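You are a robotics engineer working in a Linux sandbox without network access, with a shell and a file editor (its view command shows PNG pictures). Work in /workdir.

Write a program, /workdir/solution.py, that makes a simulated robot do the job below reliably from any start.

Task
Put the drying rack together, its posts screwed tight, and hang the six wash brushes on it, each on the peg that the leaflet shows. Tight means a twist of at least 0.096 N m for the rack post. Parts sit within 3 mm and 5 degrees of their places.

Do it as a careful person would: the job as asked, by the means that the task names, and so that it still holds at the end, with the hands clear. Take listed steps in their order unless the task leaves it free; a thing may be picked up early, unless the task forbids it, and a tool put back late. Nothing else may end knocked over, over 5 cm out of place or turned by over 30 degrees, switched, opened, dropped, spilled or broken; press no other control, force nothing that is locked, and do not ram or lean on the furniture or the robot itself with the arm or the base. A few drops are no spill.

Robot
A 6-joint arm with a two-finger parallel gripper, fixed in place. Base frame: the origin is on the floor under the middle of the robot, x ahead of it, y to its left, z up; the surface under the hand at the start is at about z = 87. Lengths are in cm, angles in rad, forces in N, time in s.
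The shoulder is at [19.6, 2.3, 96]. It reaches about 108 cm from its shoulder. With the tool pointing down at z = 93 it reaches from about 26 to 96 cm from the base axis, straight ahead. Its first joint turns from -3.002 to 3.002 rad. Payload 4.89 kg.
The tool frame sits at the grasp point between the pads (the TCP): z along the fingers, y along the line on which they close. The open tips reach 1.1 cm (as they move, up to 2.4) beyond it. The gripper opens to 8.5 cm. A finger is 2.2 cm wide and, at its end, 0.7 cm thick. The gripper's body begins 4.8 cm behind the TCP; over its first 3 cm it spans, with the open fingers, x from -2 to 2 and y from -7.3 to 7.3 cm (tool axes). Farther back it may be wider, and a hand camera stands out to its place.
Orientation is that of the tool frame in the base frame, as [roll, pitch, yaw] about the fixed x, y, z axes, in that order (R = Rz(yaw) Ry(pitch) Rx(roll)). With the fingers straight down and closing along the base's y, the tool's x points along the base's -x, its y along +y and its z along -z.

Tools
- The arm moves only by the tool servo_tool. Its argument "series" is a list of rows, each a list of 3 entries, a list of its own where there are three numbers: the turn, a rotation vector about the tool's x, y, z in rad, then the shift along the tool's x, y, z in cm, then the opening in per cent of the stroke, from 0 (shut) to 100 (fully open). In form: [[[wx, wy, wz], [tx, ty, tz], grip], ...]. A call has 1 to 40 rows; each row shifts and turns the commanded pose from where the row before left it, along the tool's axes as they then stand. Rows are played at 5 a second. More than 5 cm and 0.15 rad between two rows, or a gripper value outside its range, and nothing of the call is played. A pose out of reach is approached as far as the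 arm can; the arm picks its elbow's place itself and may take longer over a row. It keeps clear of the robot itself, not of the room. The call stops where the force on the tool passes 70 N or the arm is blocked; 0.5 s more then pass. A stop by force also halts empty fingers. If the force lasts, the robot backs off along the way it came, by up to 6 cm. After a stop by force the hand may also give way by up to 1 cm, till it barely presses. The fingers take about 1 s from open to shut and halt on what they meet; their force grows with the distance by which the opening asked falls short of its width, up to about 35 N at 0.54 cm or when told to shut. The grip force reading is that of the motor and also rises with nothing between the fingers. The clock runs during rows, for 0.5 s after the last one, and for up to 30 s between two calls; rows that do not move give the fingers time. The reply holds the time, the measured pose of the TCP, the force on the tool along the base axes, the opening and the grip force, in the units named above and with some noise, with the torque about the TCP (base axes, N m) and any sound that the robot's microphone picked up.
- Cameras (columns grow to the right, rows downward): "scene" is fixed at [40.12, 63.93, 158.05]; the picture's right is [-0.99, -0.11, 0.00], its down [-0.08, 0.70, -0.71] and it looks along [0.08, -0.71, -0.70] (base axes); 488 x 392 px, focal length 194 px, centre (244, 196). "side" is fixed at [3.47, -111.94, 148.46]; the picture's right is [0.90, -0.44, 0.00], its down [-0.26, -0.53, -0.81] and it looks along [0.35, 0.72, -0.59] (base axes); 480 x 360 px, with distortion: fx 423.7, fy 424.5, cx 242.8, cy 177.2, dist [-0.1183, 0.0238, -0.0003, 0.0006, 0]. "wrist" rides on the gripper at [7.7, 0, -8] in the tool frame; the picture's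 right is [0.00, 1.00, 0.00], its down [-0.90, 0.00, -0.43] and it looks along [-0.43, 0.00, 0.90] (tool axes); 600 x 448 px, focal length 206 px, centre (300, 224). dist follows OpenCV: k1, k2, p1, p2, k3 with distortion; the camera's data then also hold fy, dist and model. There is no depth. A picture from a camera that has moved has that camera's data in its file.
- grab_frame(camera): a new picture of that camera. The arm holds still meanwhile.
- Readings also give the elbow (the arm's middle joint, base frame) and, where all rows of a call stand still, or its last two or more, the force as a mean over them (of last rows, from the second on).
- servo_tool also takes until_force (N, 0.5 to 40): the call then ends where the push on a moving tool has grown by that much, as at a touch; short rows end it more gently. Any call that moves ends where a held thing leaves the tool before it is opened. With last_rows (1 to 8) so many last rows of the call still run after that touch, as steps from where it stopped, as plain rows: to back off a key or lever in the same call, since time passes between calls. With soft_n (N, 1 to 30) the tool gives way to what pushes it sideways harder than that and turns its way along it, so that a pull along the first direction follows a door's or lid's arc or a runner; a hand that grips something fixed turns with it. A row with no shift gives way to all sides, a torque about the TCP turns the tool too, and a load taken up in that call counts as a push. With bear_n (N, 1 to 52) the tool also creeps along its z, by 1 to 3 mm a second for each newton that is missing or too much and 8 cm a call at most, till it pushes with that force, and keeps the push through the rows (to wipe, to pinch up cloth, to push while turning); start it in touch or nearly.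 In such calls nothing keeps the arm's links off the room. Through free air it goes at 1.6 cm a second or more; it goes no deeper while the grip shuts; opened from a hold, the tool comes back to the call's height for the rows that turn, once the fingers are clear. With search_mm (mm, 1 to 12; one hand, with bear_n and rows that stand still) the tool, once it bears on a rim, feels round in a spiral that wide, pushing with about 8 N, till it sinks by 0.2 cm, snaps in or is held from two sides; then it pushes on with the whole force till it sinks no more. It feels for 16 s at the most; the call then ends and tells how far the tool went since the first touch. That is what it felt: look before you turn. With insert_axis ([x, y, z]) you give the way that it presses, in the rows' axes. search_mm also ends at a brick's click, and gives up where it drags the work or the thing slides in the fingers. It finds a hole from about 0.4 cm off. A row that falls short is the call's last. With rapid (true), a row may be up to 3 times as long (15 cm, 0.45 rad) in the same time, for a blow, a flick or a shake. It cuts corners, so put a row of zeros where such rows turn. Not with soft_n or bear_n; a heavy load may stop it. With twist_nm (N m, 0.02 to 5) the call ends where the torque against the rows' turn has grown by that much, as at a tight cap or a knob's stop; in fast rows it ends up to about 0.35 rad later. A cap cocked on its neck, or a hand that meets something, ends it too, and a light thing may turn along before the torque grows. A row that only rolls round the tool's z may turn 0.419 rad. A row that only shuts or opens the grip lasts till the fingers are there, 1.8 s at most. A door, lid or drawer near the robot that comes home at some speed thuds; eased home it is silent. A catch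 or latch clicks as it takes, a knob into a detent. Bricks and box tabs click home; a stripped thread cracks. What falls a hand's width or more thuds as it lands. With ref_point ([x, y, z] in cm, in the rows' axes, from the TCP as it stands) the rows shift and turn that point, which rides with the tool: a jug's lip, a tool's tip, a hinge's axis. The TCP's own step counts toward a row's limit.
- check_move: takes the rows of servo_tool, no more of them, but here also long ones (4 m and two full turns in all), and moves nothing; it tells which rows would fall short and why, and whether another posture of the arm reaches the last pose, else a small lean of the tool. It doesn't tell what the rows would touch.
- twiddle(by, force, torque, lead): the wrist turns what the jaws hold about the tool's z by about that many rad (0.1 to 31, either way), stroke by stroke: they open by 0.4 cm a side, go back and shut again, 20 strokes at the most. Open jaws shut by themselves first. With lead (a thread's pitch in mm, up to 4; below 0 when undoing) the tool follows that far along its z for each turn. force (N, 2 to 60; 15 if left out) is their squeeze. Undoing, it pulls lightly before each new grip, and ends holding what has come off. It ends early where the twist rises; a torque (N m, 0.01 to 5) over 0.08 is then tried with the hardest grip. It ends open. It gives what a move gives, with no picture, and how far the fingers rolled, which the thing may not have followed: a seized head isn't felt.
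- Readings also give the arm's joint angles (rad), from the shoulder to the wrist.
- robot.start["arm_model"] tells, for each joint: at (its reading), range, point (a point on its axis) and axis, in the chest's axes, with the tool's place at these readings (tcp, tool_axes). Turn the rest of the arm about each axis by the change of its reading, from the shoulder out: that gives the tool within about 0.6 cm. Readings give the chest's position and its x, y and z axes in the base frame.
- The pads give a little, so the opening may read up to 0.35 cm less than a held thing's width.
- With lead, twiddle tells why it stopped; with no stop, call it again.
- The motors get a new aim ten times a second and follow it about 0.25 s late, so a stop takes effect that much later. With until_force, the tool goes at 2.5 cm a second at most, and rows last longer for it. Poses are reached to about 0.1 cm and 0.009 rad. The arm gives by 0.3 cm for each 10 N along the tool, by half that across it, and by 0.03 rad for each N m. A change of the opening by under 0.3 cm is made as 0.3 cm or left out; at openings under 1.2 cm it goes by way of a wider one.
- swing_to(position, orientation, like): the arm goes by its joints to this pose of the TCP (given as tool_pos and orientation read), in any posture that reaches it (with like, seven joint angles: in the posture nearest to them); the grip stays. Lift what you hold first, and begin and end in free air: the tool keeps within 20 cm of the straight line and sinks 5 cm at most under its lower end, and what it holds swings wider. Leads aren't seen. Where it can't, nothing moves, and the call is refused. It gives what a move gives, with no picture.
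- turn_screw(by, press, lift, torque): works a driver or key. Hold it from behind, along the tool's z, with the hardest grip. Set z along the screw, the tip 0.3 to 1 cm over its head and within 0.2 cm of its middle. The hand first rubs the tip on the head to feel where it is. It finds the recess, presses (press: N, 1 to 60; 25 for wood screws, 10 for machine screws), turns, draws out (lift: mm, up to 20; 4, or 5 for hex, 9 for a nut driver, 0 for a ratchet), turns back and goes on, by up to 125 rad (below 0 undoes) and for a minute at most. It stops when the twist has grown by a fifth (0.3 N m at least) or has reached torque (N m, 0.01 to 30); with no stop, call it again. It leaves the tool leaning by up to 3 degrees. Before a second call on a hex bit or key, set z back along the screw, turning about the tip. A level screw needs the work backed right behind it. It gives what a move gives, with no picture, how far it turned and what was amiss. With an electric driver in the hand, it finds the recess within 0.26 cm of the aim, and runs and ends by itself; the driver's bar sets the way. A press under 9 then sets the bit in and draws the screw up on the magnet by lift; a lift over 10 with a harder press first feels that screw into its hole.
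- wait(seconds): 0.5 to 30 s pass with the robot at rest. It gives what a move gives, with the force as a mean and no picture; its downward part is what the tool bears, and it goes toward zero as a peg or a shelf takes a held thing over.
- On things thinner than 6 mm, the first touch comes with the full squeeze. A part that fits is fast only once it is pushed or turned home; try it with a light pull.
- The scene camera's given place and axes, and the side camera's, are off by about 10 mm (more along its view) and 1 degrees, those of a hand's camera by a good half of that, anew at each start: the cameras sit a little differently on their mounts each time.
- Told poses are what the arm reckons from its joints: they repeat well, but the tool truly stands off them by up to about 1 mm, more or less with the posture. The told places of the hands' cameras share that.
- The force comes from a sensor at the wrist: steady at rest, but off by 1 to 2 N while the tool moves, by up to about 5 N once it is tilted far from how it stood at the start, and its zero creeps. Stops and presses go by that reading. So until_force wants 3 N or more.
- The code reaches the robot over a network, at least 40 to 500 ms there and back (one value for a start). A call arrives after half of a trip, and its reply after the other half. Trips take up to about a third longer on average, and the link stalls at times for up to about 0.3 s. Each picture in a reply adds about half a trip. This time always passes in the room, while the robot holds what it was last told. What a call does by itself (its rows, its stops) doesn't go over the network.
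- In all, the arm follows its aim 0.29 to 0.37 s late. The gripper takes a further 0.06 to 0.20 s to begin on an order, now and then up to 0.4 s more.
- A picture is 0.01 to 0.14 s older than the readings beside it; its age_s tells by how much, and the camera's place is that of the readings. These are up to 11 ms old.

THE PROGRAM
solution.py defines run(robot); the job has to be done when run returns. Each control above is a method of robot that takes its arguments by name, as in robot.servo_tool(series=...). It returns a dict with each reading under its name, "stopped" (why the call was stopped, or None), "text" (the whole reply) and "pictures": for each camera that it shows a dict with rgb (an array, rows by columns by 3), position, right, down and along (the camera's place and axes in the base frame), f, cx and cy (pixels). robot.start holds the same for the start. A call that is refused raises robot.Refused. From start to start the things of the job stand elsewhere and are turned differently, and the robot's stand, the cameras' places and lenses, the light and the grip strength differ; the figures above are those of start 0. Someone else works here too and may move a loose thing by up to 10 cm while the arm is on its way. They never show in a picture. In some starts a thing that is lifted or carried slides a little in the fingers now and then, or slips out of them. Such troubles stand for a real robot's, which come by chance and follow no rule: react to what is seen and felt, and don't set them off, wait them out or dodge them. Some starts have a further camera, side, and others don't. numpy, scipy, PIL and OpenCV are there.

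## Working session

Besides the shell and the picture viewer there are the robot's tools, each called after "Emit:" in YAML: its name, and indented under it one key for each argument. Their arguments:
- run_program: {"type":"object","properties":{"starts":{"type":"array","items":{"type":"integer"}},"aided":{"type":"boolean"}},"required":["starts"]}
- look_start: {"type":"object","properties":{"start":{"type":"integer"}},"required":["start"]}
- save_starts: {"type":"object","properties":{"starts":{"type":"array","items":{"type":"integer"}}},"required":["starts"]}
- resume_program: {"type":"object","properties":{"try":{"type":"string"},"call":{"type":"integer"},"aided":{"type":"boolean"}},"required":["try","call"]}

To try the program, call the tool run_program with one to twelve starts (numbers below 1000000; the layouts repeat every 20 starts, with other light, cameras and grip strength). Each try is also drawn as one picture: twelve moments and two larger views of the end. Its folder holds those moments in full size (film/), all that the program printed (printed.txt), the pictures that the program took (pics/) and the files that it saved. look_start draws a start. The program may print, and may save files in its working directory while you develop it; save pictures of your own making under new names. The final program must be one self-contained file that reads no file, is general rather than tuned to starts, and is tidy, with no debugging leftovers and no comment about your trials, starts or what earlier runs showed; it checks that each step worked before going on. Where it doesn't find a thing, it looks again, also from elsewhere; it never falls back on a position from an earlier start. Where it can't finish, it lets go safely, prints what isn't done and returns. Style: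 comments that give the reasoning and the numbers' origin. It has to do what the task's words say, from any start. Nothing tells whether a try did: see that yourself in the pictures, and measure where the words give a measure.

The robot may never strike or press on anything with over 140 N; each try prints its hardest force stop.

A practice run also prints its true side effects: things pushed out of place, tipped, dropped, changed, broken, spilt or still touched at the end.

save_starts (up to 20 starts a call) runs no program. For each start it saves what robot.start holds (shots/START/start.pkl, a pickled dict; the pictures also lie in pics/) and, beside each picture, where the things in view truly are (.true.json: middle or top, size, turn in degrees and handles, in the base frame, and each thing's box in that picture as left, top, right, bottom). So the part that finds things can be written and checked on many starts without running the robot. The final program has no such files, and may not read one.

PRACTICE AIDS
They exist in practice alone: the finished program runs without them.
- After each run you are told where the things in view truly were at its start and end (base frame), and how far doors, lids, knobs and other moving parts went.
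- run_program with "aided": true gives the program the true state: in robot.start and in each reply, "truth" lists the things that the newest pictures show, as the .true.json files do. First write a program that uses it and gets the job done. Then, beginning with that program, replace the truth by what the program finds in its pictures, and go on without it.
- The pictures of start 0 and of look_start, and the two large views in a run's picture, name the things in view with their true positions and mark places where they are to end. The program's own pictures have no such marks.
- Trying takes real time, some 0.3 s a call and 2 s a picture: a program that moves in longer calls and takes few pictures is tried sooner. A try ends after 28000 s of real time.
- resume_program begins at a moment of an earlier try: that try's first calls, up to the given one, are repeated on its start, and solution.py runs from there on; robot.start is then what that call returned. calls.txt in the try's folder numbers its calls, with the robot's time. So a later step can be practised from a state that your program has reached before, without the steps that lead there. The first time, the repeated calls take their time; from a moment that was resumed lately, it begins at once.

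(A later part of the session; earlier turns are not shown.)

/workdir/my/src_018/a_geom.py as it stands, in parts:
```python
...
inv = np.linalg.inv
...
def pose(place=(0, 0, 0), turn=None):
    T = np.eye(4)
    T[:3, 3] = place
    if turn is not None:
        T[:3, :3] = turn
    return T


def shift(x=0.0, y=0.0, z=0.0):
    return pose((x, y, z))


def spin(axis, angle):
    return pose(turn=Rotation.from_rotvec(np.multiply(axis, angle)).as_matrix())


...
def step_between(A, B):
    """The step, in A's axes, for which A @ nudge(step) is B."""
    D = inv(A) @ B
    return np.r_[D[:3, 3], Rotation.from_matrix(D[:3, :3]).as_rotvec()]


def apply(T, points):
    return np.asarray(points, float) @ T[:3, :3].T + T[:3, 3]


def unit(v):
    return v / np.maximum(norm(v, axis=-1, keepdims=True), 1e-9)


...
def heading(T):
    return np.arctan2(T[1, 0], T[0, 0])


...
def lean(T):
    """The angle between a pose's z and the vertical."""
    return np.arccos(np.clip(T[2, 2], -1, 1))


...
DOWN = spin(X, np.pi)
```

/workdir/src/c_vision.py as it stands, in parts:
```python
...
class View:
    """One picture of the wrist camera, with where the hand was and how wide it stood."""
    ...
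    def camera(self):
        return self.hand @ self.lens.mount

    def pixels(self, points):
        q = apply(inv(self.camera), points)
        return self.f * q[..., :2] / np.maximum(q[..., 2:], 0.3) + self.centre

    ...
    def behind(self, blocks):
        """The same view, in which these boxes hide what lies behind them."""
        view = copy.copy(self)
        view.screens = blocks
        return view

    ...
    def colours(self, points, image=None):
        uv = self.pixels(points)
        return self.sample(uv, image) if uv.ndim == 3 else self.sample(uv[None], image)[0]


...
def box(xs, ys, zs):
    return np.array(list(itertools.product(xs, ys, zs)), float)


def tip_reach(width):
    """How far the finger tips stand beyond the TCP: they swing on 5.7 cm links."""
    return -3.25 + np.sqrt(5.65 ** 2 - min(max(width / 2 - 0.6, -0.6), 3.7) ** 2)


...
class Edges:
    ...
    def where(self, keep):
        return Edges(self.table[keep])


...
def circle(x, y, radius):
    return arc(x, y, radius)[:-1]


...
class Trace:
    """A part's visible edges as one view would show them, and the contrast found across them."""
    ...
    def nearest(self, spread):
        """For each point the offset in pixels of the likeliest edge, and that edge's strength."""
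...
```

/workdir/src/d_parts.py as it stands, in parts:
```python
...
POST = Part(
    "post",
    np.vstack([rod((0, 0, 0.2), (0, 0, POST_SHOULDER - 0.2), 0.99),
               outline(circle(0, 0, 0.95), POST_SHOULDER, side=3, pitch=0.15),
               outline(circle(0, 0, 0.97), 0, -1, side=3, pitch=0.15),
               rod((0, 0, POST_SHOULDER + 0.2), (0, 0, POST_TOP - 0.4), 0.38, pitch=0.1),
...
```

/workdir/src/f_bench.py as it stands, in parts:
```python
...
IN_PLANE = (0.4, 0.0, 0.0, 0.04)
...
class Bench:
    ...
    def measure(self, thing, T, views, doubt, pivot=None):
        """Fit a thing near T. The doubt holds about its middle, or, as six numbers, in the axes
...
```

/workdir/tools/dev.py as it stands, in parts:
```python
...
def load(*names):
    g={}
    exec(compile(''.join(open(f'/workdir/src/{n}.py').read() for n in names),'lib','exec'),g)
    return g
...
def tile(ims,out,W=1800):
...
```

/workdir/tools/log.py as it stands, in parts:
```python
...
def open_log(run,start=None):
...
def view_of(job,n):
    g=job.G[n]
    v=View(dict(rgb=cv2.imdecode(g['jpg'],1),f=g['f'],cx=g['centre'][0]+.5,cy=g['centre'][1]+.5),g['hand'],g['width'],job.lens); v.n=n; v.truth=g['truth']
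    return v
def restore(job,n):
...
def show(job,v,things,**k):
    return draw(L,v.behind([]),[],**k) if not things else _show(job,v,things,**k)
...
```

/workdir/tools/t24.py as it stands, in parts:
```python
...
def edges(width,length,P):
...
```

```bash
cd /workdir/tools && cat > t41.py <<'E'
from log import *
import os
from scipy.ndimage import gaussian_gradient_magnitude as ggm
def blur(rgb):
    g=rgb.mean(2).astype(np.float32)
    a,b=ggm(g,0.8),ggm(g,2.0)
    ridge=(b==maximum_filter(b,(1,5)))|(b==maximum_filter(b,(5,1)))
    pick=ridge&(b>np.percentile(b[ridge],90))
    R=np.median(a[pick]/b[pick])
    return np.sqrt(max((4-R*R*.64)/(R*R-1),0))
def noise(rgb):
    g=rgb.astype(np.float32); d=g-cv2.blur(g,(3,3)); m=cv2.blur(g.mean(2),(5,5))
    return [1.48*np.median(np.abs(d[(m>lo)&(m<hi)])) for lo,hi in((10,50),(100,220))]
if __name__=='__main__':
  rows=[]
  for n in sorted(map(int,os.listdir('../shots'))):
    s=pickle.load(open('../shots/%d/start.pkl'%n,'rb')); p=s['pictures']['wrist']; rgb=p['rgb']
    v=View(p,np.eye(4),8.5,None)
    rows.append((blur(rgb),n,*noise(rgb),*v.wood,(rgb.min(2)>250).mean(),s['joint angles'][0],s['joint angles'][1],s['tool_pos'][2],p['f'],p.get('dist')))
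  for r in sorted(rows): print('%.2f %3d noise %.1f %.1f wood %.2f %.2f %.2f sat %.2f q %.2f %.2f z %.0f'%r[:11],*r[11:])
E
python3 t41.py
```

```text
0.00   5 noise 1.2 4.3 wood 4.65 0.18 -0.21 sat 0.02 q -1.86 -0.09 z 114 206.4 None
0.00  14 noise 2.1 4.6 wood 5.10 0.15 -0.27 sat 0.00 q -2.00 0.16 z 122 206.4 None
0.00 125 noise 2.0 3.1 wood 5.08 0.19 -0.31 sat 0.00 q -1.14 -0.02 z 115 206.4 None
0.00 224 noise 1.8 3.0 wood 4.83 0.25 -0.32 sat 0.00 q -1.31 -0.24 z 116 206.4 None
0.00 227 noise 0.8 3.1 wood 4.93 0.18 -0.29 sat 0.00 q -1.92 -0.07 z 120 206.4 None
0.00 238 noise 1.3 2.1 wood 4.92 0.22 -0.32 sat 0.00 q -1.07 0.11 z 113 206.4 None
0.05 210 noise 1.2 3.0 wood 4.87 0.21 -0.32 sat 0.00 q -0.58 -0.01 z 118 206.4 None
0.15 228 noise 1.3 2.5 wood 5.03 0.20 -0.32 sat 0.00 q -1.53 -0.13 z 120 206.4 None
0.19  18 noise 1.5 3.3 wood 4.86 0.24 -0.34 sat 0.00 q -1.50 0.02 z 121 206.4 None
0.22  65 noise 1.8 4.1 wood 5.02 0.20 -0.31 sat 0.00 q -1.96 0.15 z 119 206.4 None
0.23 231 noise 1.0 1.5 wood 4.72 0.13 -0.34 sat 0.00 q 0.12 -0.02 z 120 206.4 None
0.26 221 noise 1.2 3.3 wood 5.03 0.20 -0.30 sat 0.00 q -1.79 -0.03 z 113 206.4 None
0.26 216 noise 1.8 2.8 wood 5.01 0.18 -0.30 sat 0.00 q -1.09 -0.00 z 112 206.4 None
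0.27   9 noise 0.8 1.6 wood 4.87 0.23 -0.34 sat 0.00 q -0.91 -0.15 z 114 206.4 None
0.29 222 noise 1.2 2.8 wood 5.17 0.16 -0.29 sat 0.01 q -1.64 0.18 z 112 206.4 None
0.32 235 noise 1.5 2.0 wood 4.90 0.17 -0.33 sat 0.00 q -0.84 0.11 z 115 206.4 None
0.33 207 noise 0.8 2.5 wood 5.02 0.19 -0.30 sat 0.00 q -1.66 0.09 z 114 206.4 None
0.36   0 noise 1.2 2.0 wood 4.90 0.18 -0.33 sat 0.00 q -1.40 -0.24 z 121 206.4 None
0.37 223 noise 1.8 2.6 wood 4.98 0.18 -0.30 sat 0.00 q -1.15 -0.11 z 119 206.4 None
0.39 218 noise 0.8 1.2 wood 5.03 0.18 -0.31 sat 0.00 q -0.65 0.16 z 114 206.4 None
0.39  19 noise 1.6 2.6 wood 5.09 0.18 -0.33 sat 0.00 q -1.35 -0.10 z 114 206.4 None
0.40  12 noise 0.7 1.5 wood 4.83 0.22 -0.31 sat 0.00 q -1.28 0.05 z 119 206.4 None
0.40  10 noise 0.7 1.8 wood 4.85 0.21 -0.30 sat 0.00 q -0.73 -0.17 z 112 206.4 None
0.40 220 noise 1.8 2.8 wood 5.05 0.19 -0.34 sat 0.00 q -1.23 0.15 z 114 206.4 None
0.41 215 noise 1.6 3.6 wood 4.42 0.17 -0.21 sat 0.00 q -1.94 0.77 z 113 206.4 None
0.42   1 noise 1.2 1.5 wood 4.87 0.16 -0.27 sat 0.00 q -0.79 -0.09 z 112 206.4 None
0.42 211 noise 0.7 2.3 wood 5.03 0.22 -0.28 sat 0.00 q -0.69 -0.04 z 115 206.4 None
0.43   6 noise 1.0 1.6 wood 4.96 0.17 -0.32 sat 0.00 q -0.77 -0.00 z 118 206.4 None
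0.46  15 noise 0.8 1.8 wood 4.56 0.22 -0.22 sat 0.01 q -1.94 0.78 z 114 206.4 None
0.46 209 noise 0.8 1.5 wood 4.93 0.21 -0.35 sat 0.00 q -1.95 0.13 z 116 206.4 None
0.47  85 noise 2.0 2.8 wood 4.76 0.21 -0.31 sat 0.00 q -1.50 -0.23 z 120 206.4 None
0.48 234 noise 0.7 1.2 wood 5.07 0.17 -0.28 sat 0.00 q -1.07 -0.24 z 115 206.4 None
0.48   8 noise 1.8 2.1 wood 4.98 0.19 -0.30 sat 0.00 q -0.53 0.11 z 112 206.4 None
0.49 105 noise 1.2 2.0 wood 4.85 0.26 -0.32 sat 0.00 q -1.41 -0.14 z 117 206.4 None
0.51 214 noise 1.2 1.5 wood 4.97 0.13 -0.24 sat 0.00 q -0.65 -0.01 z 116 206.4 None
0.52 233 noise 1.0 1.3 wood 4.83 0.18 -0.28 sat 0.00 q -0.85 0.00 z 117 206.4 None
0.54 204 noise 1.0 1.5 wood 5.02 0.20 -0.33 sat 0.00 q -0.98 0.01 z 118 206.4 None
0.54 213 noise 0.8 1.6 wood 5.13 0.19 -0.31 sat 0.00 q -1.67 0.03 z 116 206.4 None
0.55 212 noise 2.0 2.6 wood 4.90 0.19 -0.34 sat 0.00 q -1.20 -0.11 z 117 206.4 None
0.56 219 noise 1.0 2.0 wood 4.85 0.23 -0.32 sat 0.00 q -1.61 -0.13 z 116 206.4 None
0.57 230 noise 1.5 2.1 wood 5.10 0.16 -0.29 sat 0.00 q -0.24 -0.22 z 115 206.4 None
0.57  11 noise 0.7 1.6 wood 4.72 0.23 -0.32 sat 0.00 q -0.58 -0.02 z 112 206.4 None
0.57 225 noise 0.8 2.6 wood 5.05 0.21 -0.29 sat 0.00 q -1.93 0.13 z 111 206.4 None
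0.58   4 noise 1.2 1.6 wood 4.79 0.21 -0.32 sat 0.00 q -1.09 0.03 z 119 206.4 None
0.59 200 noise 1.0 1.3 wood 4.86 0.14 -0.25 sat 0.00 q -0.66 -0.06 z 112 206.4 None
0.60  13 noise 2.0 2.6 wood 4.36 0.16 -0.22 sat 0.00 q -1.96 0.02 z 115 206.4 None
0.61   7 noise 0.8 1.2 wood 4.82 0.15 -0.25 sat 0.00 q -0.78 -0.17 z 113 206.4 None
0.63 206 noise 1.2 1.6 wood 5.01 0.18 -0.32 sat 0.00 q -1.16 -0.12 z 121 206.4 None
0.67 237 noise 1.3 1.6 wood 4.96 0.19 -0.30 sat 0.00 q -1.95 0.76 z 112 206.4 None
0.69 232 noise 1.0 1.3 wood 5.01 0.18 -0.33 sat 0.00 q -0.75 0.01 z 122 206.4 None
0.69  16 noise 2.0 2.6 wood 4.96 0.20 -0.31 sat 0.00 q -1.37 0.05 z 114 206.4 None
0.70 203 noise 1.8 2.1 wood 4.91 0.13 -0.24 sat 0.00 q -0.62 -0.10 z 117 206.4 None
0.71 217 noise 0.7 1.3 wood 5.01 0.21 -0.33 sat 0.00 q -1.50 0.02 z 119 206.4 None
0.71  45 noise 1.5 2.0 wood 5.04 0.18 -0.31 sat 0.00 q -1.18 -0.28 z 111 206.4 None
0.72 229 noise 1.0 1.5 wood 4.85 0.22 -0.32 sat 0.00 q -1.51 0.05 z 117 206.4 None
0.76  17 noise 1.5 2.0 wood 5.02 0.16 -0.34 sat 0.04 q -0.81 0.00 z 119 206.4 None
0.80   3 noise 0.8 1.2 wood 5.02 0.19 -0.29 sat 0.00 q -1.31 -0.14 z 120 206.4 None
0.82 236 noise 1.0 1.8 wood 4.89 0.18 -0.23 sat 0.01 q -1.50 -0.03 z 116 206.4 None
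0.84 226 noise 0.8 1.5 wood 5.07 0.18 -0.27 sat 0.00 q -1.40 -0.14 z 112 206.4 None
0.86 208 noise 0.7 0.7 wood 4.78 0.12 -0.27 sat 0.00 q -0.50 -0.01 z 119 206.4 None
0.86   2 noise 1.3 1.6 wood 5.03 0.19 -0.28 sat 0.00 q -1.21 -0.27 z 118 206.4 None
0.86 205 noise 0.8 0.8 wood 4.87 0.11 -0.25 sat 0.00 q -0.51 0.12 z 116 206.4 None
0.86 201 noise 1.6 2.3 wood 5.11 0.19 -0.29 sat 0.01 q -1.87 -0.08 z 120 206.4 None
0.87  25 noise 0.7 1.0 wood 4.65 0.19 -0.20 sat 0.04 q -2.06 0.76 z 109 206.4 None
0.92  24 noise 1.0 1.8 wood 5.04 0.19 -0.32 sat 0.00 q -1.77 0.11 z 112 206.4 None
0.95 202 noise 1.0 1.0 wood 5.04 0.16 -0.33 sat 0.00 q -0.40 -0.02 z 112 206.4 None
```

```bash
cd /workdir/tools && cat > t42.py <<'E'
from log import *
from t41 import blur
def sharpen(rgb,s,t=0.3,eps=0.03):
    if s<=t: return rgb
    k=2*np.pi*np.fft.fftfreq(15); k2=k[:,None]**2+k**2
    H=np.exp(-(s*s-t*t)*k2/2); G=(1+eps)*H/(H*H+eps)
    ker=np.fft.fftshift(np.fft.ifft2(G).real).astype(np.float32)
    return np.clip(cv2.filter2D(rgb,-1,ker,borderType=cv2.BORDER_REPLICATE),0,255)
if __name__=='__main__':
  job=open_log('019_start24')
  print([round(blur(view_of(job,n).rgb),2) for n in range(0,88,4)])
  def test(n,ths,vs=None):
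    for s,eps in((0,0),(.8,.03),(.95,.03),(1.1,.03),(.95,.01),(1.1,.01)):
        restore(job,n); V=[view_of(job,m) for m in vs or [n]]
        for v in V: v.rgb=sharpen(v.rgb,s,eps=eps)
        out=[]
        for th in ths:
            f=job.measure(th,th.T,V,IN_PLANE); out.append('%s %.2f %s'%(th.part.name[:4],f.score,step_between(th.T,f.T)[:2].round(2)))
        print(n,s,eps,*out)
  test(19,[job.base,*job.posts,job.dishes[0],job.rail,job.brushes[3]],[16,17,18])
  test(29,[job.rail]); test(54,[job.base]); test(60,[job.base])
  v=restore(job,54); a=show(job,v,[job.base,*job.posts,job.rail],k=2); v.rgb=sharpen(v.rgb,.95); b=show(job,v,[job.base,*job.posts,job.rail],k=2)
  v=restore(job,29); c=show(job,v,[job.rail],k=2); v.rgb=sharpen(v.rgb,.95); d=show(job,v,[job.rail],k=2)
  tile([a,b,c,d],'/workdir/my/s.png',2000)
E
python3 t42.py
```

```text
[np.float32(0.98), np.float32(0.9), np.float32(0.93), np.float32(0.91), np.float32(0.93), np.float32(0.91), np.float32(0.95), np.float32(0.93), np.float32(0.97), np.float32(0.94), np.float32(0.92), np.float32(0.97), np.float32(0.9), np.float32(0.96), np.float32(0.9), np.float32(0.91), np.float32(0.92), np.float32(0.91), np.float32(0.91), np.float32(0.93), np.float32(0.95), np.float32(0.96)]
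19 0 0 base 0.72 [ 0.03 -0.01] post 0.57 [-0.04 -0.03] post 0.51 [0.01 0.01] dish 0.55 [ 0.22 -0.03] rail 0.56 [0.02 0.02] blue 0.57 [0.02 0.01]
19 0.8 0.03 base 0.80 [ 0.03 -0.01] post 0.60 [-0.04 -0.03] post 0.57 [0.02 0.02] dish 0.58 [ 0.22 -0.01] rail 0.62 [-0.    0.02] blue 0.59 [0.01 0.01]
19 0.95 0.03 base 0.81 [ 0.04 -0.01] post 0.61 [-0.03 -0.03] post 0.56 [-0.02 -0.02] dish 0.60 [ 0.22 -0.01] rail 0.59 [-0.04  0.02] blue 0.60 [0.01 0.01]
19 1.1 0.03 base 0.83 [ 0.04 -0.01] post 0.62 [-0.04 -0.03] post 0.57 [-0.03 -0.02] dish 0.62 [ 0.22 -0.02] rail 0.60 [-0.04  0.02] blue 0.60 [0.01 0.01]
19 0.95 0.01 base 0.81 [ 0.03 -0.02] post 0.62 [-0.03 -0.02] post 0.59 [0.02 0.02] dish 0.61 [ 0.22 -0.  ] rail 0.62 [-0.04  0.02] blue 0.60 [0.01 0.01]
19 1.1 0.01 base 0.84 [ 0.04 -0.02] post 0.64 [-0.03 -0.03] post 0.60 [-0.03 -0.02] dish 0.65 [ 0.22 -0.01] rail 0.62 [-0.05  0.02] blue 0.62 [0.01 0.01]
29 0 0 rail 0.48 [0.07 0.11]
29 0.8 0.03 rail 0.57 [0.08 0.12]
29 0.95 0.03 rail 0.62 [0.08 0.11]
29 1.1 0.03 rail 0.66 [0.08 0.11]
29 0.95 0.01 rail 0.64 [0.07 0.11]
29 1.1 0.01 rail 0.68 [0.07 0.11]
54 0 0 base 0.47 [0.08 0.13]
54 0.8 0.03 base 0.48 [0.1  0.08]
54 0.95 0.03 base 0.50 [0.09 0.09]
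54 1.1 0.03 base 0.51 [0.08 0.13]
54 0.95 0.01 base 0.50 [0.07 0.07]
54 1.1 0.01 base 0.53 [0.08 0.11]
60 0 0 base 0.45 [0.14 0.09]
60 0.8 0.03 base 0.48 [0.14 0.09]
60 0.95 0.03 base 0.50 [0.14 0.09]
60 1.1 0.03 base 0.52 [0.14 0.1 ]
60 0.95 0.01 base 0.52 [0.14 0.09]
60 1.1 0.01 base 0.55 [0.14 0.09]
```

View /workdir/my/s.png

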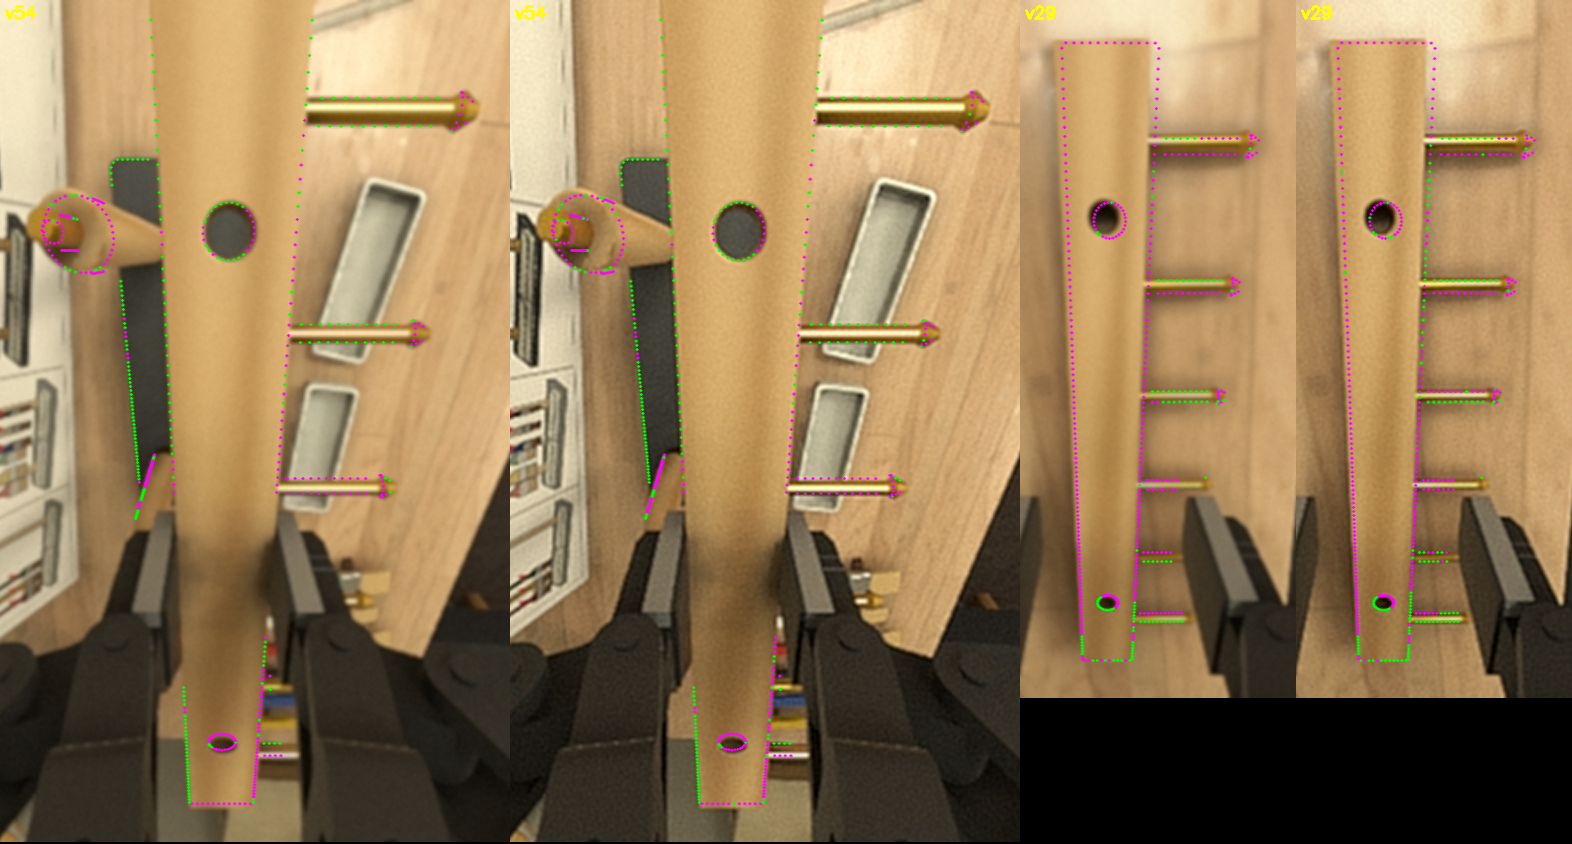

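```bash
cd /workdir/tools && cat > t43.py <<'E'
from log import *
job=open_log('019_start24')
for n in (19,20,21,22,23,24,25,26,27,28,54):
    v=restore(job,n)
    tr=v.truth if isinstance(v.truth,list) else v.truth
    print(n,'hand',v.hand[:3,3], step_between(DOWN@spin(Z,-heading(v.hand)),pose(turn=v.hand[:3,:3]))[3:], [(t['name'],{k:x for k,x in t.items() if k not in('name','box','size','boxes')}) for t in tr if t['name'] in('rack post','drying rack base')])
E
python3 t43.py | cut -c1-420;  grep -v '^\.\.\.' ../runs/019_start24/printed.txt | cut -c1-190 | sed -n '175,222p' | grep -v 'fit base'
```

```text
19 hand [ 48.45 -29.86 110.43] [-0.009 -0.001 -0.   ] [('drying rack base', {'centre': [47.4, -58.2, 88.6], 'yaw': -85.0, 'tilt': 0, 'foot_top_z': [87.0, 90.2]}), ('rack post', {'centre': [50.1, -23.7, 97.6], 'yaw': -106.0, 'tilt': 0, 'foot_top_z': [88.2, 107.0]}), ('rack post', {'centre': [48.4, -29.9, 97.6], 'yaw': -106.0, 'tilt': 0, 'foot_top_z': [88.2, 107.0]})]
20 hand [ 50.48 -65.49 106.19] [-0.005 -0.003 -0.   ] [('drying rack base', {'centre': [47.4, -58.2, 88.6], 'yaw': -85.0, 'tilt': 0, 'foot_top_z': [87.0, 90.2]}), ('rack post', {'centre': [50.1, -23.7, 97.6], 'yaw': -106.0, 'tilt': 0, 'foot_top_z': [88.2, 107.0]}), ('rack post', {'centre': [50.4, -65.6, 100.6], 'yaw': 79.0, 'tilt': 0, 'foot_top_z': [91.2, 110.0]})]
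21 hand [ 50.47 -65.49 106.16] [-0.001 -0.022 -0.   ] [('drying rack base', {'centre': [47.4, -58.2, 88.6], 'yaw': -85.0, 'tilt': 0, 'foot_top_z': [87.0, 90.2]}), ('rack post', {'centre': [50.1, -23.7, 97.6], 'yaw': -106.0, 'tilt': 0, 'foot_top_z': [88.2, 107.0]}), ('rack post', {'centre': [50.5, -65.5, 100.6], 'yaw': 79.0, 'tilt': 1, 'foot_top_z': [91.1, 110.0]})]
22 hand [ 50.41 -65.51 106.17] [ 0.003 -0.019  0.   ] [('drying rack base', {'centre': [47.4, -58.2, 88.6], 'yaw': -85.0, 'tilt': 0, 'foot_top_z': [87.0, 90.2]}), ('rack post', {'centre': [50.1, -23.7, 97.6], 'yaw': -106.0, 'tilt': 0, 'foot_top_z': [88.2, 107.0]}), ('rack post', {'centre': [50.4, -65.5, 100.6], 'yaw': 78.0, 'tilt': 1, 'foot_top_z': [91.2, 110.0]})]
23 hand [ 50.43 -65.49 106.12] [ 0.008 -0.024  0.   ] [('drying rack base', {'centre': [47.4, -58.2, 88.6], 'yaw': -85.0, 'tilt': 0, 'foot_top_z': [87.0, 90.2]}), ('rack post', {'centre': [50.1, -23.7, 97.6], 'yaw': -106.0, 'tilt': 0, 'foot_top_z': [88.2, 107.0]}), ('rack post', {'centre': [50.5, -65.5, 100.6], 'yaw': 79.0, 'tilt': 1, 'foot_top_z': [91.2, 110.1]})]
24 hand [ 44.5  -62.15 114.06] [-0.003 -0.599 -0.001] [('drying rack base', {'centre': [47.4, -58.2, 88.6], 'yaw': -85.0, 'tilt': 0, 'foot_top_z': [87.0, 90.2]}), ('rack post', {'centre': [50.1, -23.7, 97.6], 'yaw': -106.0, 'tilt': 0, 'foot_top_z': [88.2, 107.0]}), ('rack post', {'centre': [50.5, -65.6, 98.4], 'yaw': 79.0, 'tilt': 0, 'foot_top_z': [89.0, 107.8]})]
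25 hand [ 50.2  -23.67 110.29] [-0.003 -0.    -0.   ] [('drying rack base', {'centre': [47.4, -58.2, 88.6], 'yaw': -85.0, 'tilt': 0, 'foot_top_z': [87.0, 90.2]}), ('rack post', {'centre': [50.1, -23.7, 97.6], 'yaw': -106.0, 'tilt': 0, 'foot_top_z': [88.2, 107.0]}), ('rack post', {'centre': [50.5, -65.6, 98.4], 'yaw': 79.0, 'tilt': 0, 'foot_top_z': [89.0, 107.8]})]
26 hand [ 49.13 -50.35 106.06] [-0.004  0.003  0.   ] [('drying rack base', {'centre': [47.4, -58.2, 88.6], 'yaw': -85.0, 'tilt': 0, 'foot_top_z': [87.0, 90.2]}), ('rack post', {'centre': [48.9, -50.4, 100.6], 'yaw': 79.0, 'tilt': 0, 'foot_top_z': [91.2, 110.0]}), ('rack post', {'centre': [50.5, -65.6, 98.4], 'yaw': 79.0, 'tilt': 0, 'foot_top_z': [89.0, 107.8]})]
27 hand [ 49.17 -50.36 106.02] [-0.004 -0.017 -0.   ] [('drying rack base', {'centre': [47.4, -58.2, 88.6], 'yaw': -85.0, 'tilt': 0, 'foot_top_z': [87.0, 90.2]}), ('rack post', {'centre': [49.1, -50.4, 100.6], 'yaw': 79.0, 'tilt': 1, 'foot_top_z': [91.1, 110.0]}), ('rack post', {'centre': [50.5, -65.6, 98.4], 'yaw': 79.0, 'tilt': 0, 'foot_top_z': [89.0, 107.8]})]
28 hand [ 42.79 -47.67 114.25] [ 0.002 -0.594  0.001] [('drying rack base', {'centre': [47.4, -58.2, 88.6], 'yaw': -85.0, 'tilt': 0, 'foot_top_z': [87.0, 90.2]}), ('rack post', {'centre': [49.2, -50.4, 98.4], 'yaw': 80.0, 'tilt': 0, 'foot_top_z': [89.0, 107.8]}), ('rack post', {'centre': [50.5, -65.5, 98.4], 'yaw': 79.0, 'tilt': 0, 'foot_top_z': [89.0, 107.8]})]
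54 hand [ 45.74 -58.06 111.2 ] [-0.006  0.005  0.   ] [('drying rack base', {'centre': [47.4, -58.2, 88.6], 'yaw': -85.0, 'tilt': 0, 'foot_top_z': [87.0, 90.2]}), ('rack post', {'centre': [49.2, -50.4, 98.4], 'yaw': 80.0, 'tilt': 0, 'foot_top_z': [89.0, 107.8]}), ('rack post', {'centre': [50.5, -65.5, 98.4], 'yaw': 79.0, 'tilt': 0, 'foot_top_z': [89.0, 107.8]})]
    #73 servo t172 2  [50.33, -65.45, 106.11] F [-0.1, -0.3, -0.7] w 2.01  
      offset [ 0.029 -0.028  2.22 ]
      offset [ 0.029 -0.028  2.22 ]
      offset [ 0.029 -0.028  2.22 ]
    #74 servo t175 15 {'until_force': 9.0} [50.56, -65.49, 104.33] F [2.6, -2.3, 0.5] w 2.01 stopped in row 13: the force on the tool changed by as much as was ask 
      offset [0.087 0.198 0.44 ]
    #75 servo t177 2  [50.45, -65.47, 104.32] F [-0.5, -0.4, 0.1] w 2.76  
    #76 servo t178 2  [50.34, -65.53, 104.32] F [-0.8, -0.4, -0.4] w 2.76  
    #77 twidd t246 0 {'by': 31, 'force': 25, 'torque': 0.15, 'lead': 1.0} [50.49, -65.53, 104.08] F [0.0, -0.6, -0.3] w 2.97  [('fingers rolled', '20.071'), ('strokes', '7')]
    #78 twidd t283 0 {'by': 31, 'force': 25, 'torque': 0.15, 'lead': 1.0} [50.54, -65.5, 104.08] F [-0.1, -0.5, -0.5] w 3.09 the twist at the wrist rose to the torque asked for [('fingers ro
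    #79 servo t284 2  [50.54, -65.5, 104.08] F [-0.2, -0.2, -0.2] w 3.57  
    #80 servo t287 9  [50.4, -65.5, 111.49] F [-0.5, -0.9, -0.9] w 3.57  
    #81 servo t290 13  [44.5, -62.15, 114.06] F [0.4, -0.9, 1.0] w 3.57  
    #82 view 24
      fit post v[24] s0.59 l0.93 n243 step [0.006 0.003 0.    0.    0.    0.   ] mid [ 50.37  -65.487  98.359]
== left post #82 cpu 44
    #83 servo t297 26  [50.2, -23.67, 110.29] F [-0.4, -0.3, -0.1] w 3.57  
    #84 view 25
      fit post v[25] s0.54 l0.75 n238 step [-0.276 -0.005 -0.     0.    -0.     0.002] mid [ 49.969 -23.666  97.538]
    #85 servo t298 3  [49.87, -23.65, 109.29] F [0.1, -0.6, 0.0] w 3.57  
    #86 servo t302 14 {'until_force': 6.0} [49.92, -23.67, 103.07] F [-0.9, -0.5, 0.3] w 3.57  
    #87 servo t304 2  [49.92, -23.67, 103.07] F [-0.9, -0.5, 0.5] w 1.95  
    #88 servo t306 6  [49.91, -23.67, 106.08] F [-0.4, -0.6, -1.4] w 1.95  
    #89 servo t312 28  [49.13, -50.35, 106.06] F [-0.5, 0.0, -0.2] w 1.95  
    #90 view 26
      fit post v[26] s0.49 l0.89 n184 step [ 0.426  0.081  0.059  0.003 -0.022  0.   ] mid [ 48.861 -50.402 100.585]
      fit post v[26] s0.49 l0.89 n183 step [ 0.462  0.082  0.064  0.003 -0.024  0.001] mid [ 48.84  -50.404 100.589]
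      fit post v[26] s0.49 l0.89 n184 step [ 0.478  0.082  0.062  0.003 -0.025  0.001] mid [ 48.834 -50.405 100.587]
      fit post v[26] s0.42 l0.88 n175 step [-0.007  0.028  0.54   0.     0.009  0.001] mid [ 49.003 -50.368 101.068]
    #91 servo t314 2  [49.17, -50.36, 106.02] F [-0.3, 0.1, -0.9] w 1.95  
    #92 view 27
      fit post v[27] s0.50 l0.89 n184 step [ 0.007  0.001 -0.008  0.    -0.001  0.   ] mid [ 49.009 -50.407 100.533]
      fit post v[27] s0.49 l0.89 n184 step [ 0.006  0.001 -0.009  0.    -0.001  0.001] mid [ 49.011 -50.406 100.532]
      fit post v[27] s0.50 l0.89 n184 step [ 0.006  0.001 -0.009  0.    -0.001  0.001] mid [ 49.011 -50.407 100.532]
      fit post v[27] s0.49 l0.89 n184 step [ 0.031 -0.001 -0.036 -0.    -0.004  0.   ] mid [ 49.017 -50.406 100.504]
    #93 servo t315 2  [49.17, -50.35, 106.01] F [-0.2, 0.3, -0.9] w 1.95  
      offset [ 0.03  -0.11   2.163]
    #94 servo t316 2  [49.33, -50.26, 106.08] F [-0.5, -0.2, -0.7] w 1.95  
      offset [-0.046  0.057  2.233]
```

```bash
cd /workdir/tools && ls ../runs/*/log.pkl | wc -l && ls ../runs/*/log.pkl | awk -F/ '{print $3}' | tr '\n' ' ' && cat > t44.py <<'E'
from log import *
from t42 import sharpen
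ims=[]
for run in ('019_start24','019_start5'):
    job=open_log(run); restore(job,12)
    for n in (3,10):
        v=view_of(job,n); rgb=v.rgb
        im=cv2.resize(np.clip(255*(rgb[:,:,::-1]/255)**.55,0,255).astype(np.uint8),None,fx=3,fy=3,interpolation=cv2.INTER_CUBIC)
        h,tip=v.width/2,tip_reach(v.width)
        for s in (1,-1):
            for p in box((-1.1,1.1),(s*h,s*(h+.7)),(tip,tip-3.75)):
                uv=v.pixels(apply(v.hand,p)); cv2.circle(im,tuple(np.rint(((uv+0.5)*3-0.5)*8).astype(int)),16,(0,255,0),-1,cv2.LINE_AA,3)
        ims.append(im[200*3:400*3,120*3:480*3] if n==3 else im[220*3:420*3,200*3:400*3])
tile(ims,'/workdir/my/s.png',1700)
E
python3 t44.py
```

```text
17
015_start0 016_start0 017_start0 017_start16 017_start5 018_start14 018_start16 018_start17 018_start19 018_start4 018_start7 019_start0 019_start20 019_start24 019_start25 019_start4 019_start5 
```

View /workdir/my/s.png

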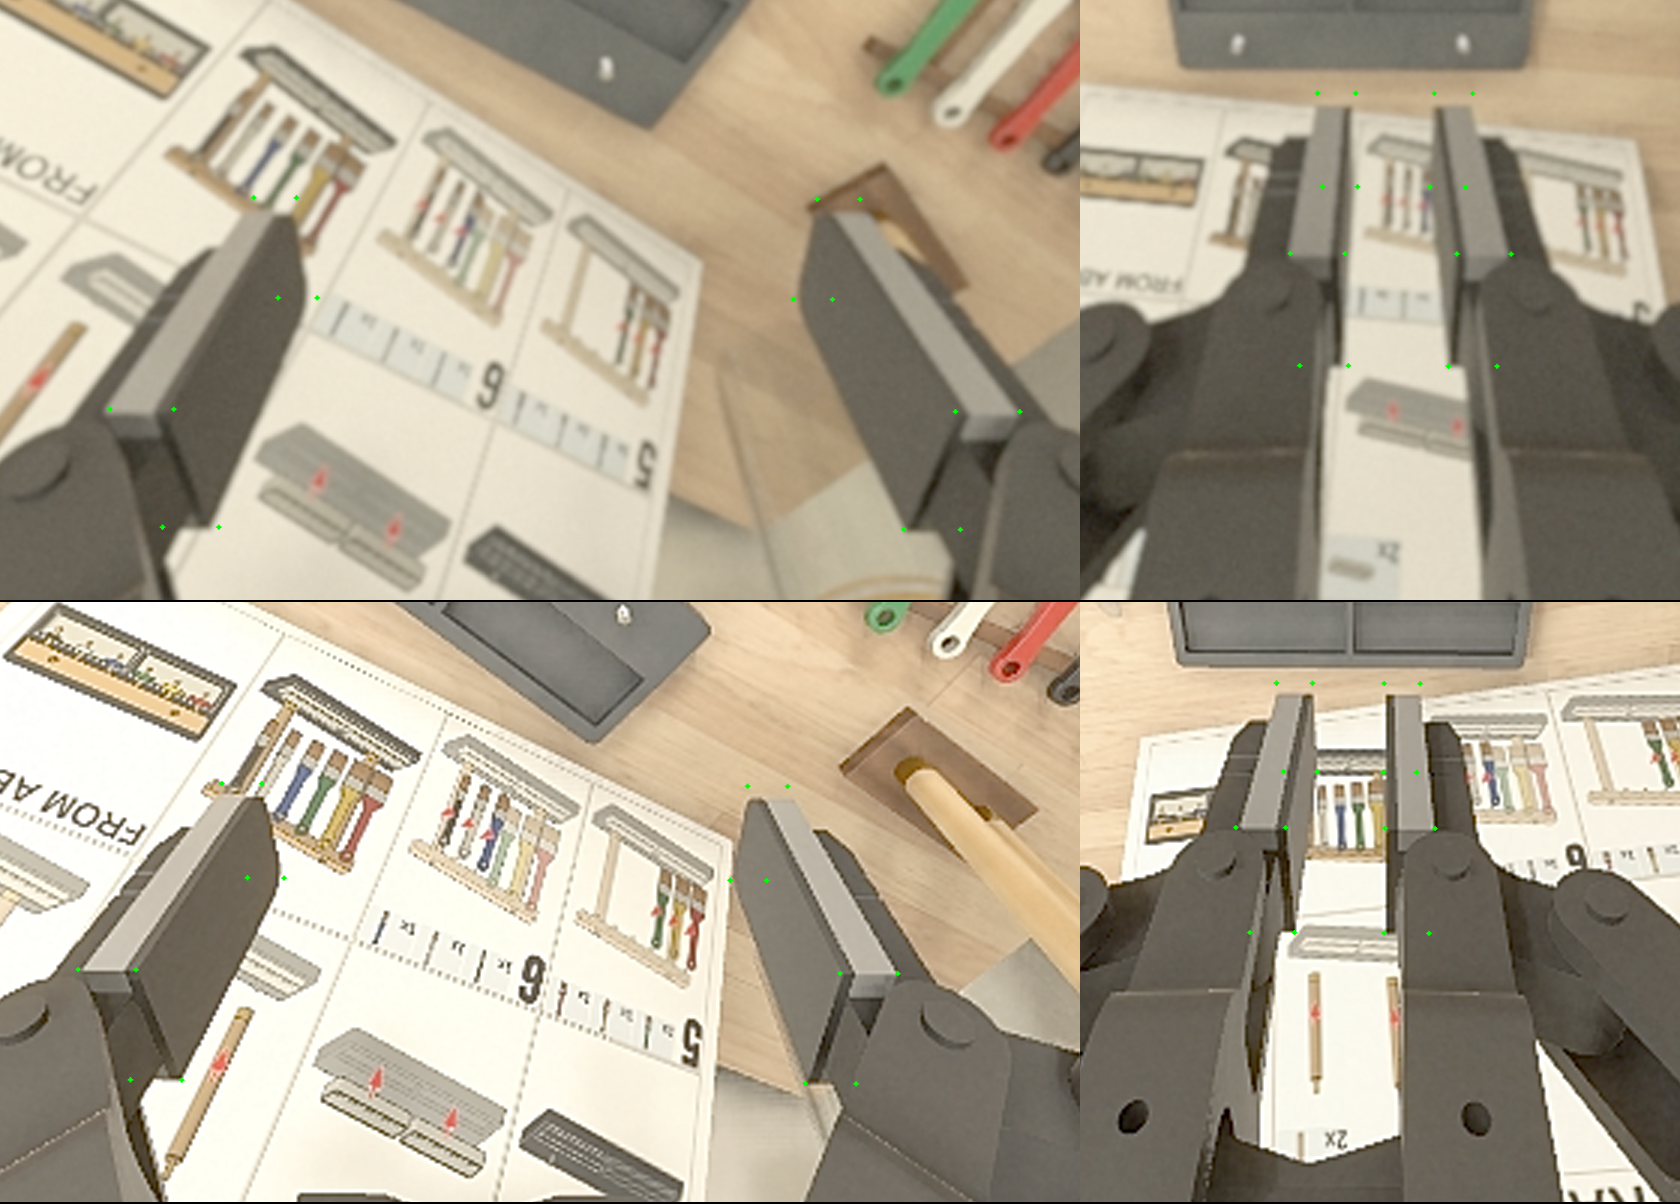

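```bash
cd /workdir/tools && cat > t45.py <<'E'
from log import *
from t41 import blur
from t42 import sharpen
import os
for run in sorted(glob.glob('../runs/01[89]*/log.pkl')):
    name=run.split('/')[2]
    if name=='019_start25': continue
    job=open_log(name); G=job.G
    b=blur(view_of(job,3).rgb)
    for n in range(1,len(G)):
        if G[n]['held'] in (1,2) and G[n-1]['held'] is None:
            out=[]
            for s in (0,b):
                v=restore(job,n); v.rgb=sharpen(v.rgb,s,0,0.015)
                T0=v.hand@inv(job.hold)
                if abs(v.hand[2,2])<.9: break
                f=job.measure(job.held,T0,[v],(0.5,0.1,0.5,0.015,0.1,0.02),job.hold@shift(z=1.5))
                st=step_between(inv(job.hold)@pose(turn=job.hold[:3,:3]),inv(v.hand)@f.T@pose(turn=job.hold[:3,:3]))
                t=Trace(POST.edges,f.T,v.behind([]),3); o,sg=t.nearest(.7); e=POST.edges.where(t.seen)
                fl=np.abs(e.radius)>.9; out_sign=np.sign(((t.uv-v.pixels(apply(f.T,e.place*[0,0,1])))*t.normal).sum(1))
                out.append('s%.2f foot %s tilt %s fat %.2f'%(f.score,st[:3].round(2),st[3:5].round(3),np.average((o*out_sign)[fl],weights=sg[fl])))
            print(name,'%.2f'%b,n,*out,sep=' | ')
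E
python3 t45.py
```

```text
018_start14 | 0.00 | 22 | s0.72 foot [ 0.06  0.04 -0.13] tilt [-0.001 -0.014] fat -0.20 | s0.72 foot [ 0.06  0.04 -0.13] tilt [-0.001 -0.014] fat -0.20
018_start14 | 0.00 | 25 | s0.58 foot [0.   0.01 0.15] tilt [ 0.004 -0.01 ] fat -0.01 | s0.58 foot [0.   0.01 0.15] tilt [ 0.004 -0.01 ] fat -0.01
018_start16 | 0.62 | 28 | s0.65 foot [ 0.03 -0.03 -0.  ] tilt [-0.     0.009] fat 0.11 | s0.64 foot [ 0.12 -0.05 -0.27] tilt [ 0.001 -0.002] fat -0.04
018_start16 | 0.62 | 31 | s0.59 foot [-0.02  0.01 -0.08] tilt [0.004 0.002] fat 0.09 | s0.70 foot [-0.04  0.03  0.03] tilt [0.003 0.012] fat 0.14
018_start17 | 0.66 | 23 | s0.61 foot [0.03 0.1  0.03] tilt [0.    0.009] fat 0.18 | s0.65 foot [0.03 0.1  0.06] tilt [0.    0.011] fat 0.19
018_start17 | 0.66 | 27 | s0.65 foot [-0.01  0.02  0.1 ] tilt [0.   0.01] fat 0.04 | s0.68 foot [0.   0.03 0.1 ] tilt [-0.     0.011] fat 0.07
018_start19 | 0.29 | 22 | s0.64 foot [ 0.09 -0.01 -0.07] tilt [-0.    -0.007] fat -0.04 | s0.65 foot [ 0.09 -0.02 -0.07] tilt [-0.    -0.008] fat -0.04
018_start19 | 0.29 | 25 | s0.67 foot [ 0.19 -0.01 -0.24] tilt [-0.002 -0.002] fat -0.00 | s0.68 foot [ 0.16 -0.01 -0.13] tilt [-0.002 -0.005] fat 0.01
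018_start4 | 0.52 | 28 | s0.61 foot [ 0.07 -0.02 -0.05] tilt [-0.003  0.   ] fat 0.04 | s0.69 foot [ 0.12 -0.03 -0.19] tilt [-0.003 -0.011] fat -0.05
018_start4 | 0.52 | 31 | s0.69 foot [ 0.04 -0.03  0.06] tilt [0.003 0.011] fat 0.03 | s0.72 foot [ 0.05 -0.03  0.05] tilt [0.003 0.011] fat 0.02
018_start7 | 0.53 | 23 | s0.66 foot [ 0.11  0.08 -0.22] tilt [-0.003 -0.012] fat 0.04 | s0.68 foot [ 0.1   0.07 -0.16] tilt [-0.001 -0.009] fat 0.06
018_start7 | 0.53 | 26 | s0.64 foot [ 0.08  0.05 -0.12] tilt [-0.005  0.004] fat 0.11 | s0.66 foot [ 0.1   0.05 -0.13] tilt [-0.005  0.004] fat 0.08
019_start0 | 0.20 | 31
019_start0 | 0.20 | 39 | s0.77 foot [-0.12  0.   -0.36] tilt [ 0.    -0.026] fat 0.22 | s0.74 foot [ 0.16 -0.   -0.2 ] tilt [ 0.001 -0.001] fat 0.00
019_start20 | 0.00 | 14 | s0.66 foot [0.04 0.01 0.01] tilt [-0.002  0.005] fat 0.07 | s0.66 foot [0.04 0.01 0.01] tilt [-0.002  0.005] fat 0.07
019_start20 | 0.00 | 17 | s0.68 foot [ 0.11 -0.01 -0.17] tilt [ 0.003 -0.01 ] fat -0.04 | s0.68 foot [ 0.11 -0.01 -0.17] tilt [ 0.003 -0.01 ] fat -0.04
019_start24 | 0.87 | 20 | s0.53 foot [ 0.44 -0.04  0.04] tilt [0.002 0.029] fat -0.25 | s0.60 foot [ 0.41 -0.04  0.03] tilt [0.001 0.027] fat -0.17
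019_start24 | 0.87 | 26 | s0.49 foot [ 0.46 -0.08 -0.06] tilt [0.003 0.024] fat -0.19 | s0.54 foot [ 0.47 -0.08 -0.06] tilt [0.003 0.024] fat -0.14
019_start4 | 0.52 | 14 | s0.67 foot [ 0.06  0.02 -0.  ] tilt [0.    0.007] fat 0.10 | s0.63 foot [ 0.11  0.01 -0.1 ] tilt [-0.    -0.001] fat 0.08
019_start4 | 0.52 | 17 | s0.68 foot [0.07 0.03 0.  ] tilt [-0.008  0.007] fat 0.00 | s0.72 foot [ 0.08  0.03 -0.01] tilt [-0.008  0.008] fat -0.04
```

```bash
cd /workdir/tools && cat > t46.py <<'E'
from log import *
from t41 import blur
from t42 import sharpen
ims=[]
for name,n in (('019_start24',20),('019_start24',26),('019_start4',14)):
    job=open_log(name); v=restore(job,n); v.rgb=sharpen(v.rgb,blur(v.rgb),0,.015)
    T0=v.hand@inv(job.hold)
    f=job.measure(job.held,T0,[v],(0.5,0.1,0.5,0.015,0.1,0.02),job.hold@shift(z=1.5))
    for T in (T0,f.T): ims.append(show(job,v,[(job.held,T)],k=4,pad=14))
tile(ims,'/workdir/my/s.png',2000)
E
python3 t46.py
```

```text
(no output)
```

View /workdir/my/s.png

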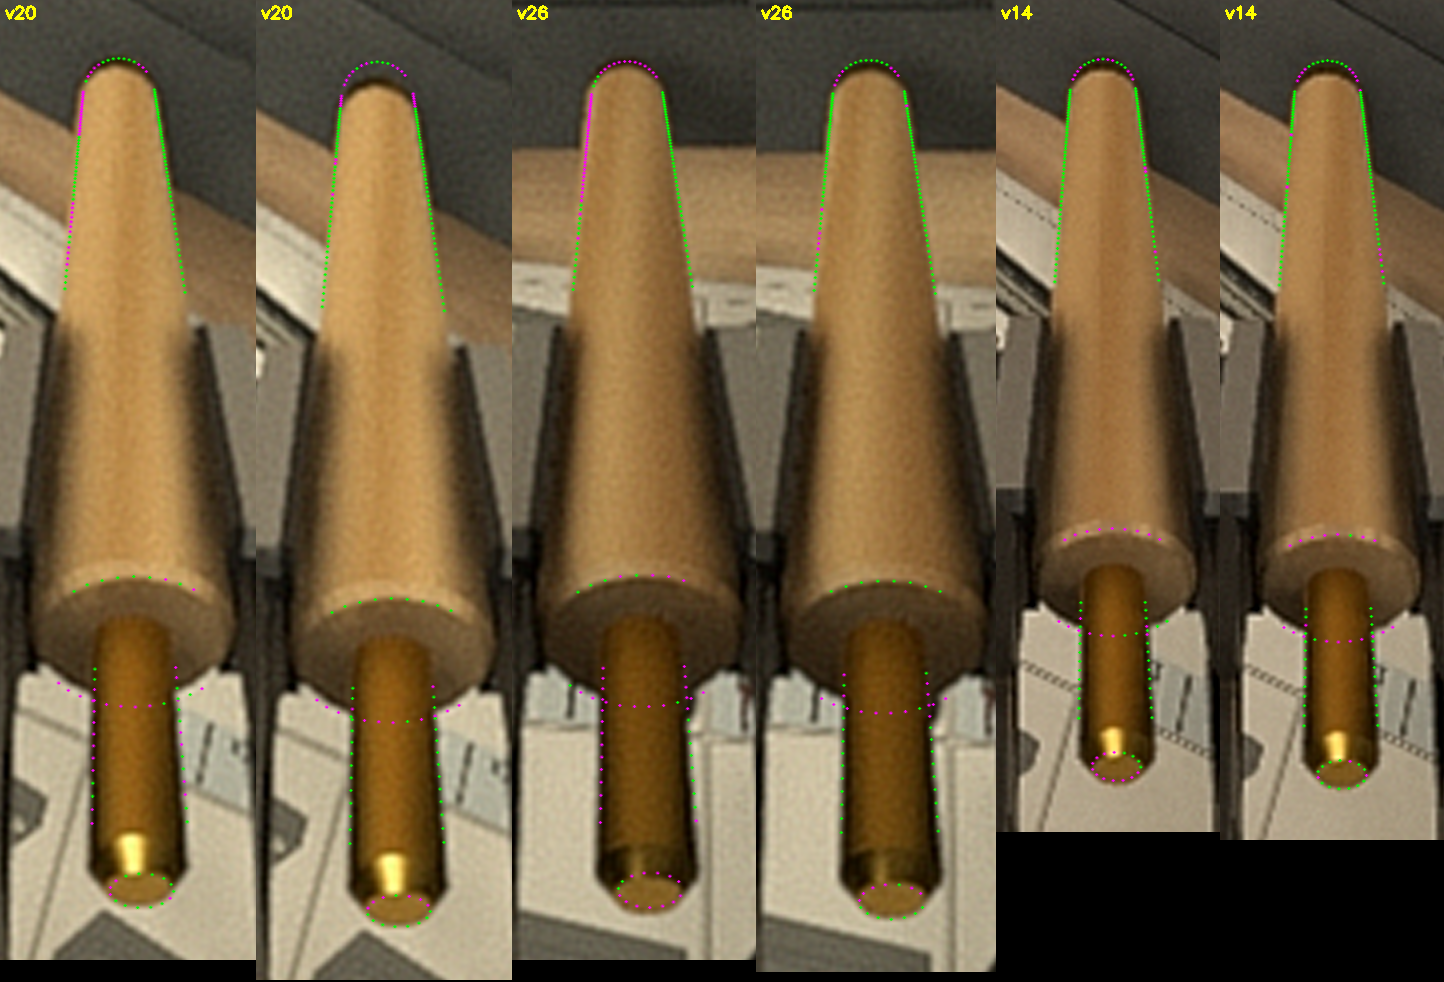

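```bash
cd /workdir/tools && cat > t47.py <<'E'
from log import *
from t41 import blur
from t42 import sharpen
ims=[]
for name in ('019_start20','018_start14','019_start0','018_start19'):
    job=open_log(name); G=job.G
    for n in range(1,len(G)-1):
        if G[n]['held'] is None and G[n-1]['held'] in (1,2):
            k=G[n-1]['held']; v=restore(job,n); T=G[n+1]['state'][k][0]
            if lean(T)>.05 or G[n+1]['state'][k][2] is None: continue
            eye=v.camera[:3,3]; d=unit((eye-T[:3,3])*[1,1,0])
            # unrolled strip
            a=np.linspace(-1.5,1.5,120); z=np.linspace(3,-1,160)
            side=np.cross(Z,d)
            P=T[:3,3]+z[:,None,None]*Z+(a[None,:,None]*side+np.sqrt(np.maximum(1-a**2,0))[None,:,None]*d)
            im=cv2.resize(np.clip(255*(v.colours(P)[:,:,::-1]/255)**.7,0,255).astype(np.uint8),None,fx=2,fy=2)
            for zz in (0,.5,1,1.5): cv2.line(im,(0,int((3-zz)*80)),(25,int((3-zz)*80)),(0,255,0))
            ims.append(im)
    for n in range(1,len(G)-1):
        if G[n]['held'] in (1,2) and G[n-1]['held'] is None and abs(G[n]['hand'][2,2])<.9:
            v=restore(job,n); ims.append(show(job,v,[job.held],k=3))
tile(ims,'/workdir/my/s.png',1700)
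E
python3 t47.py
```

```text
(no output)
```

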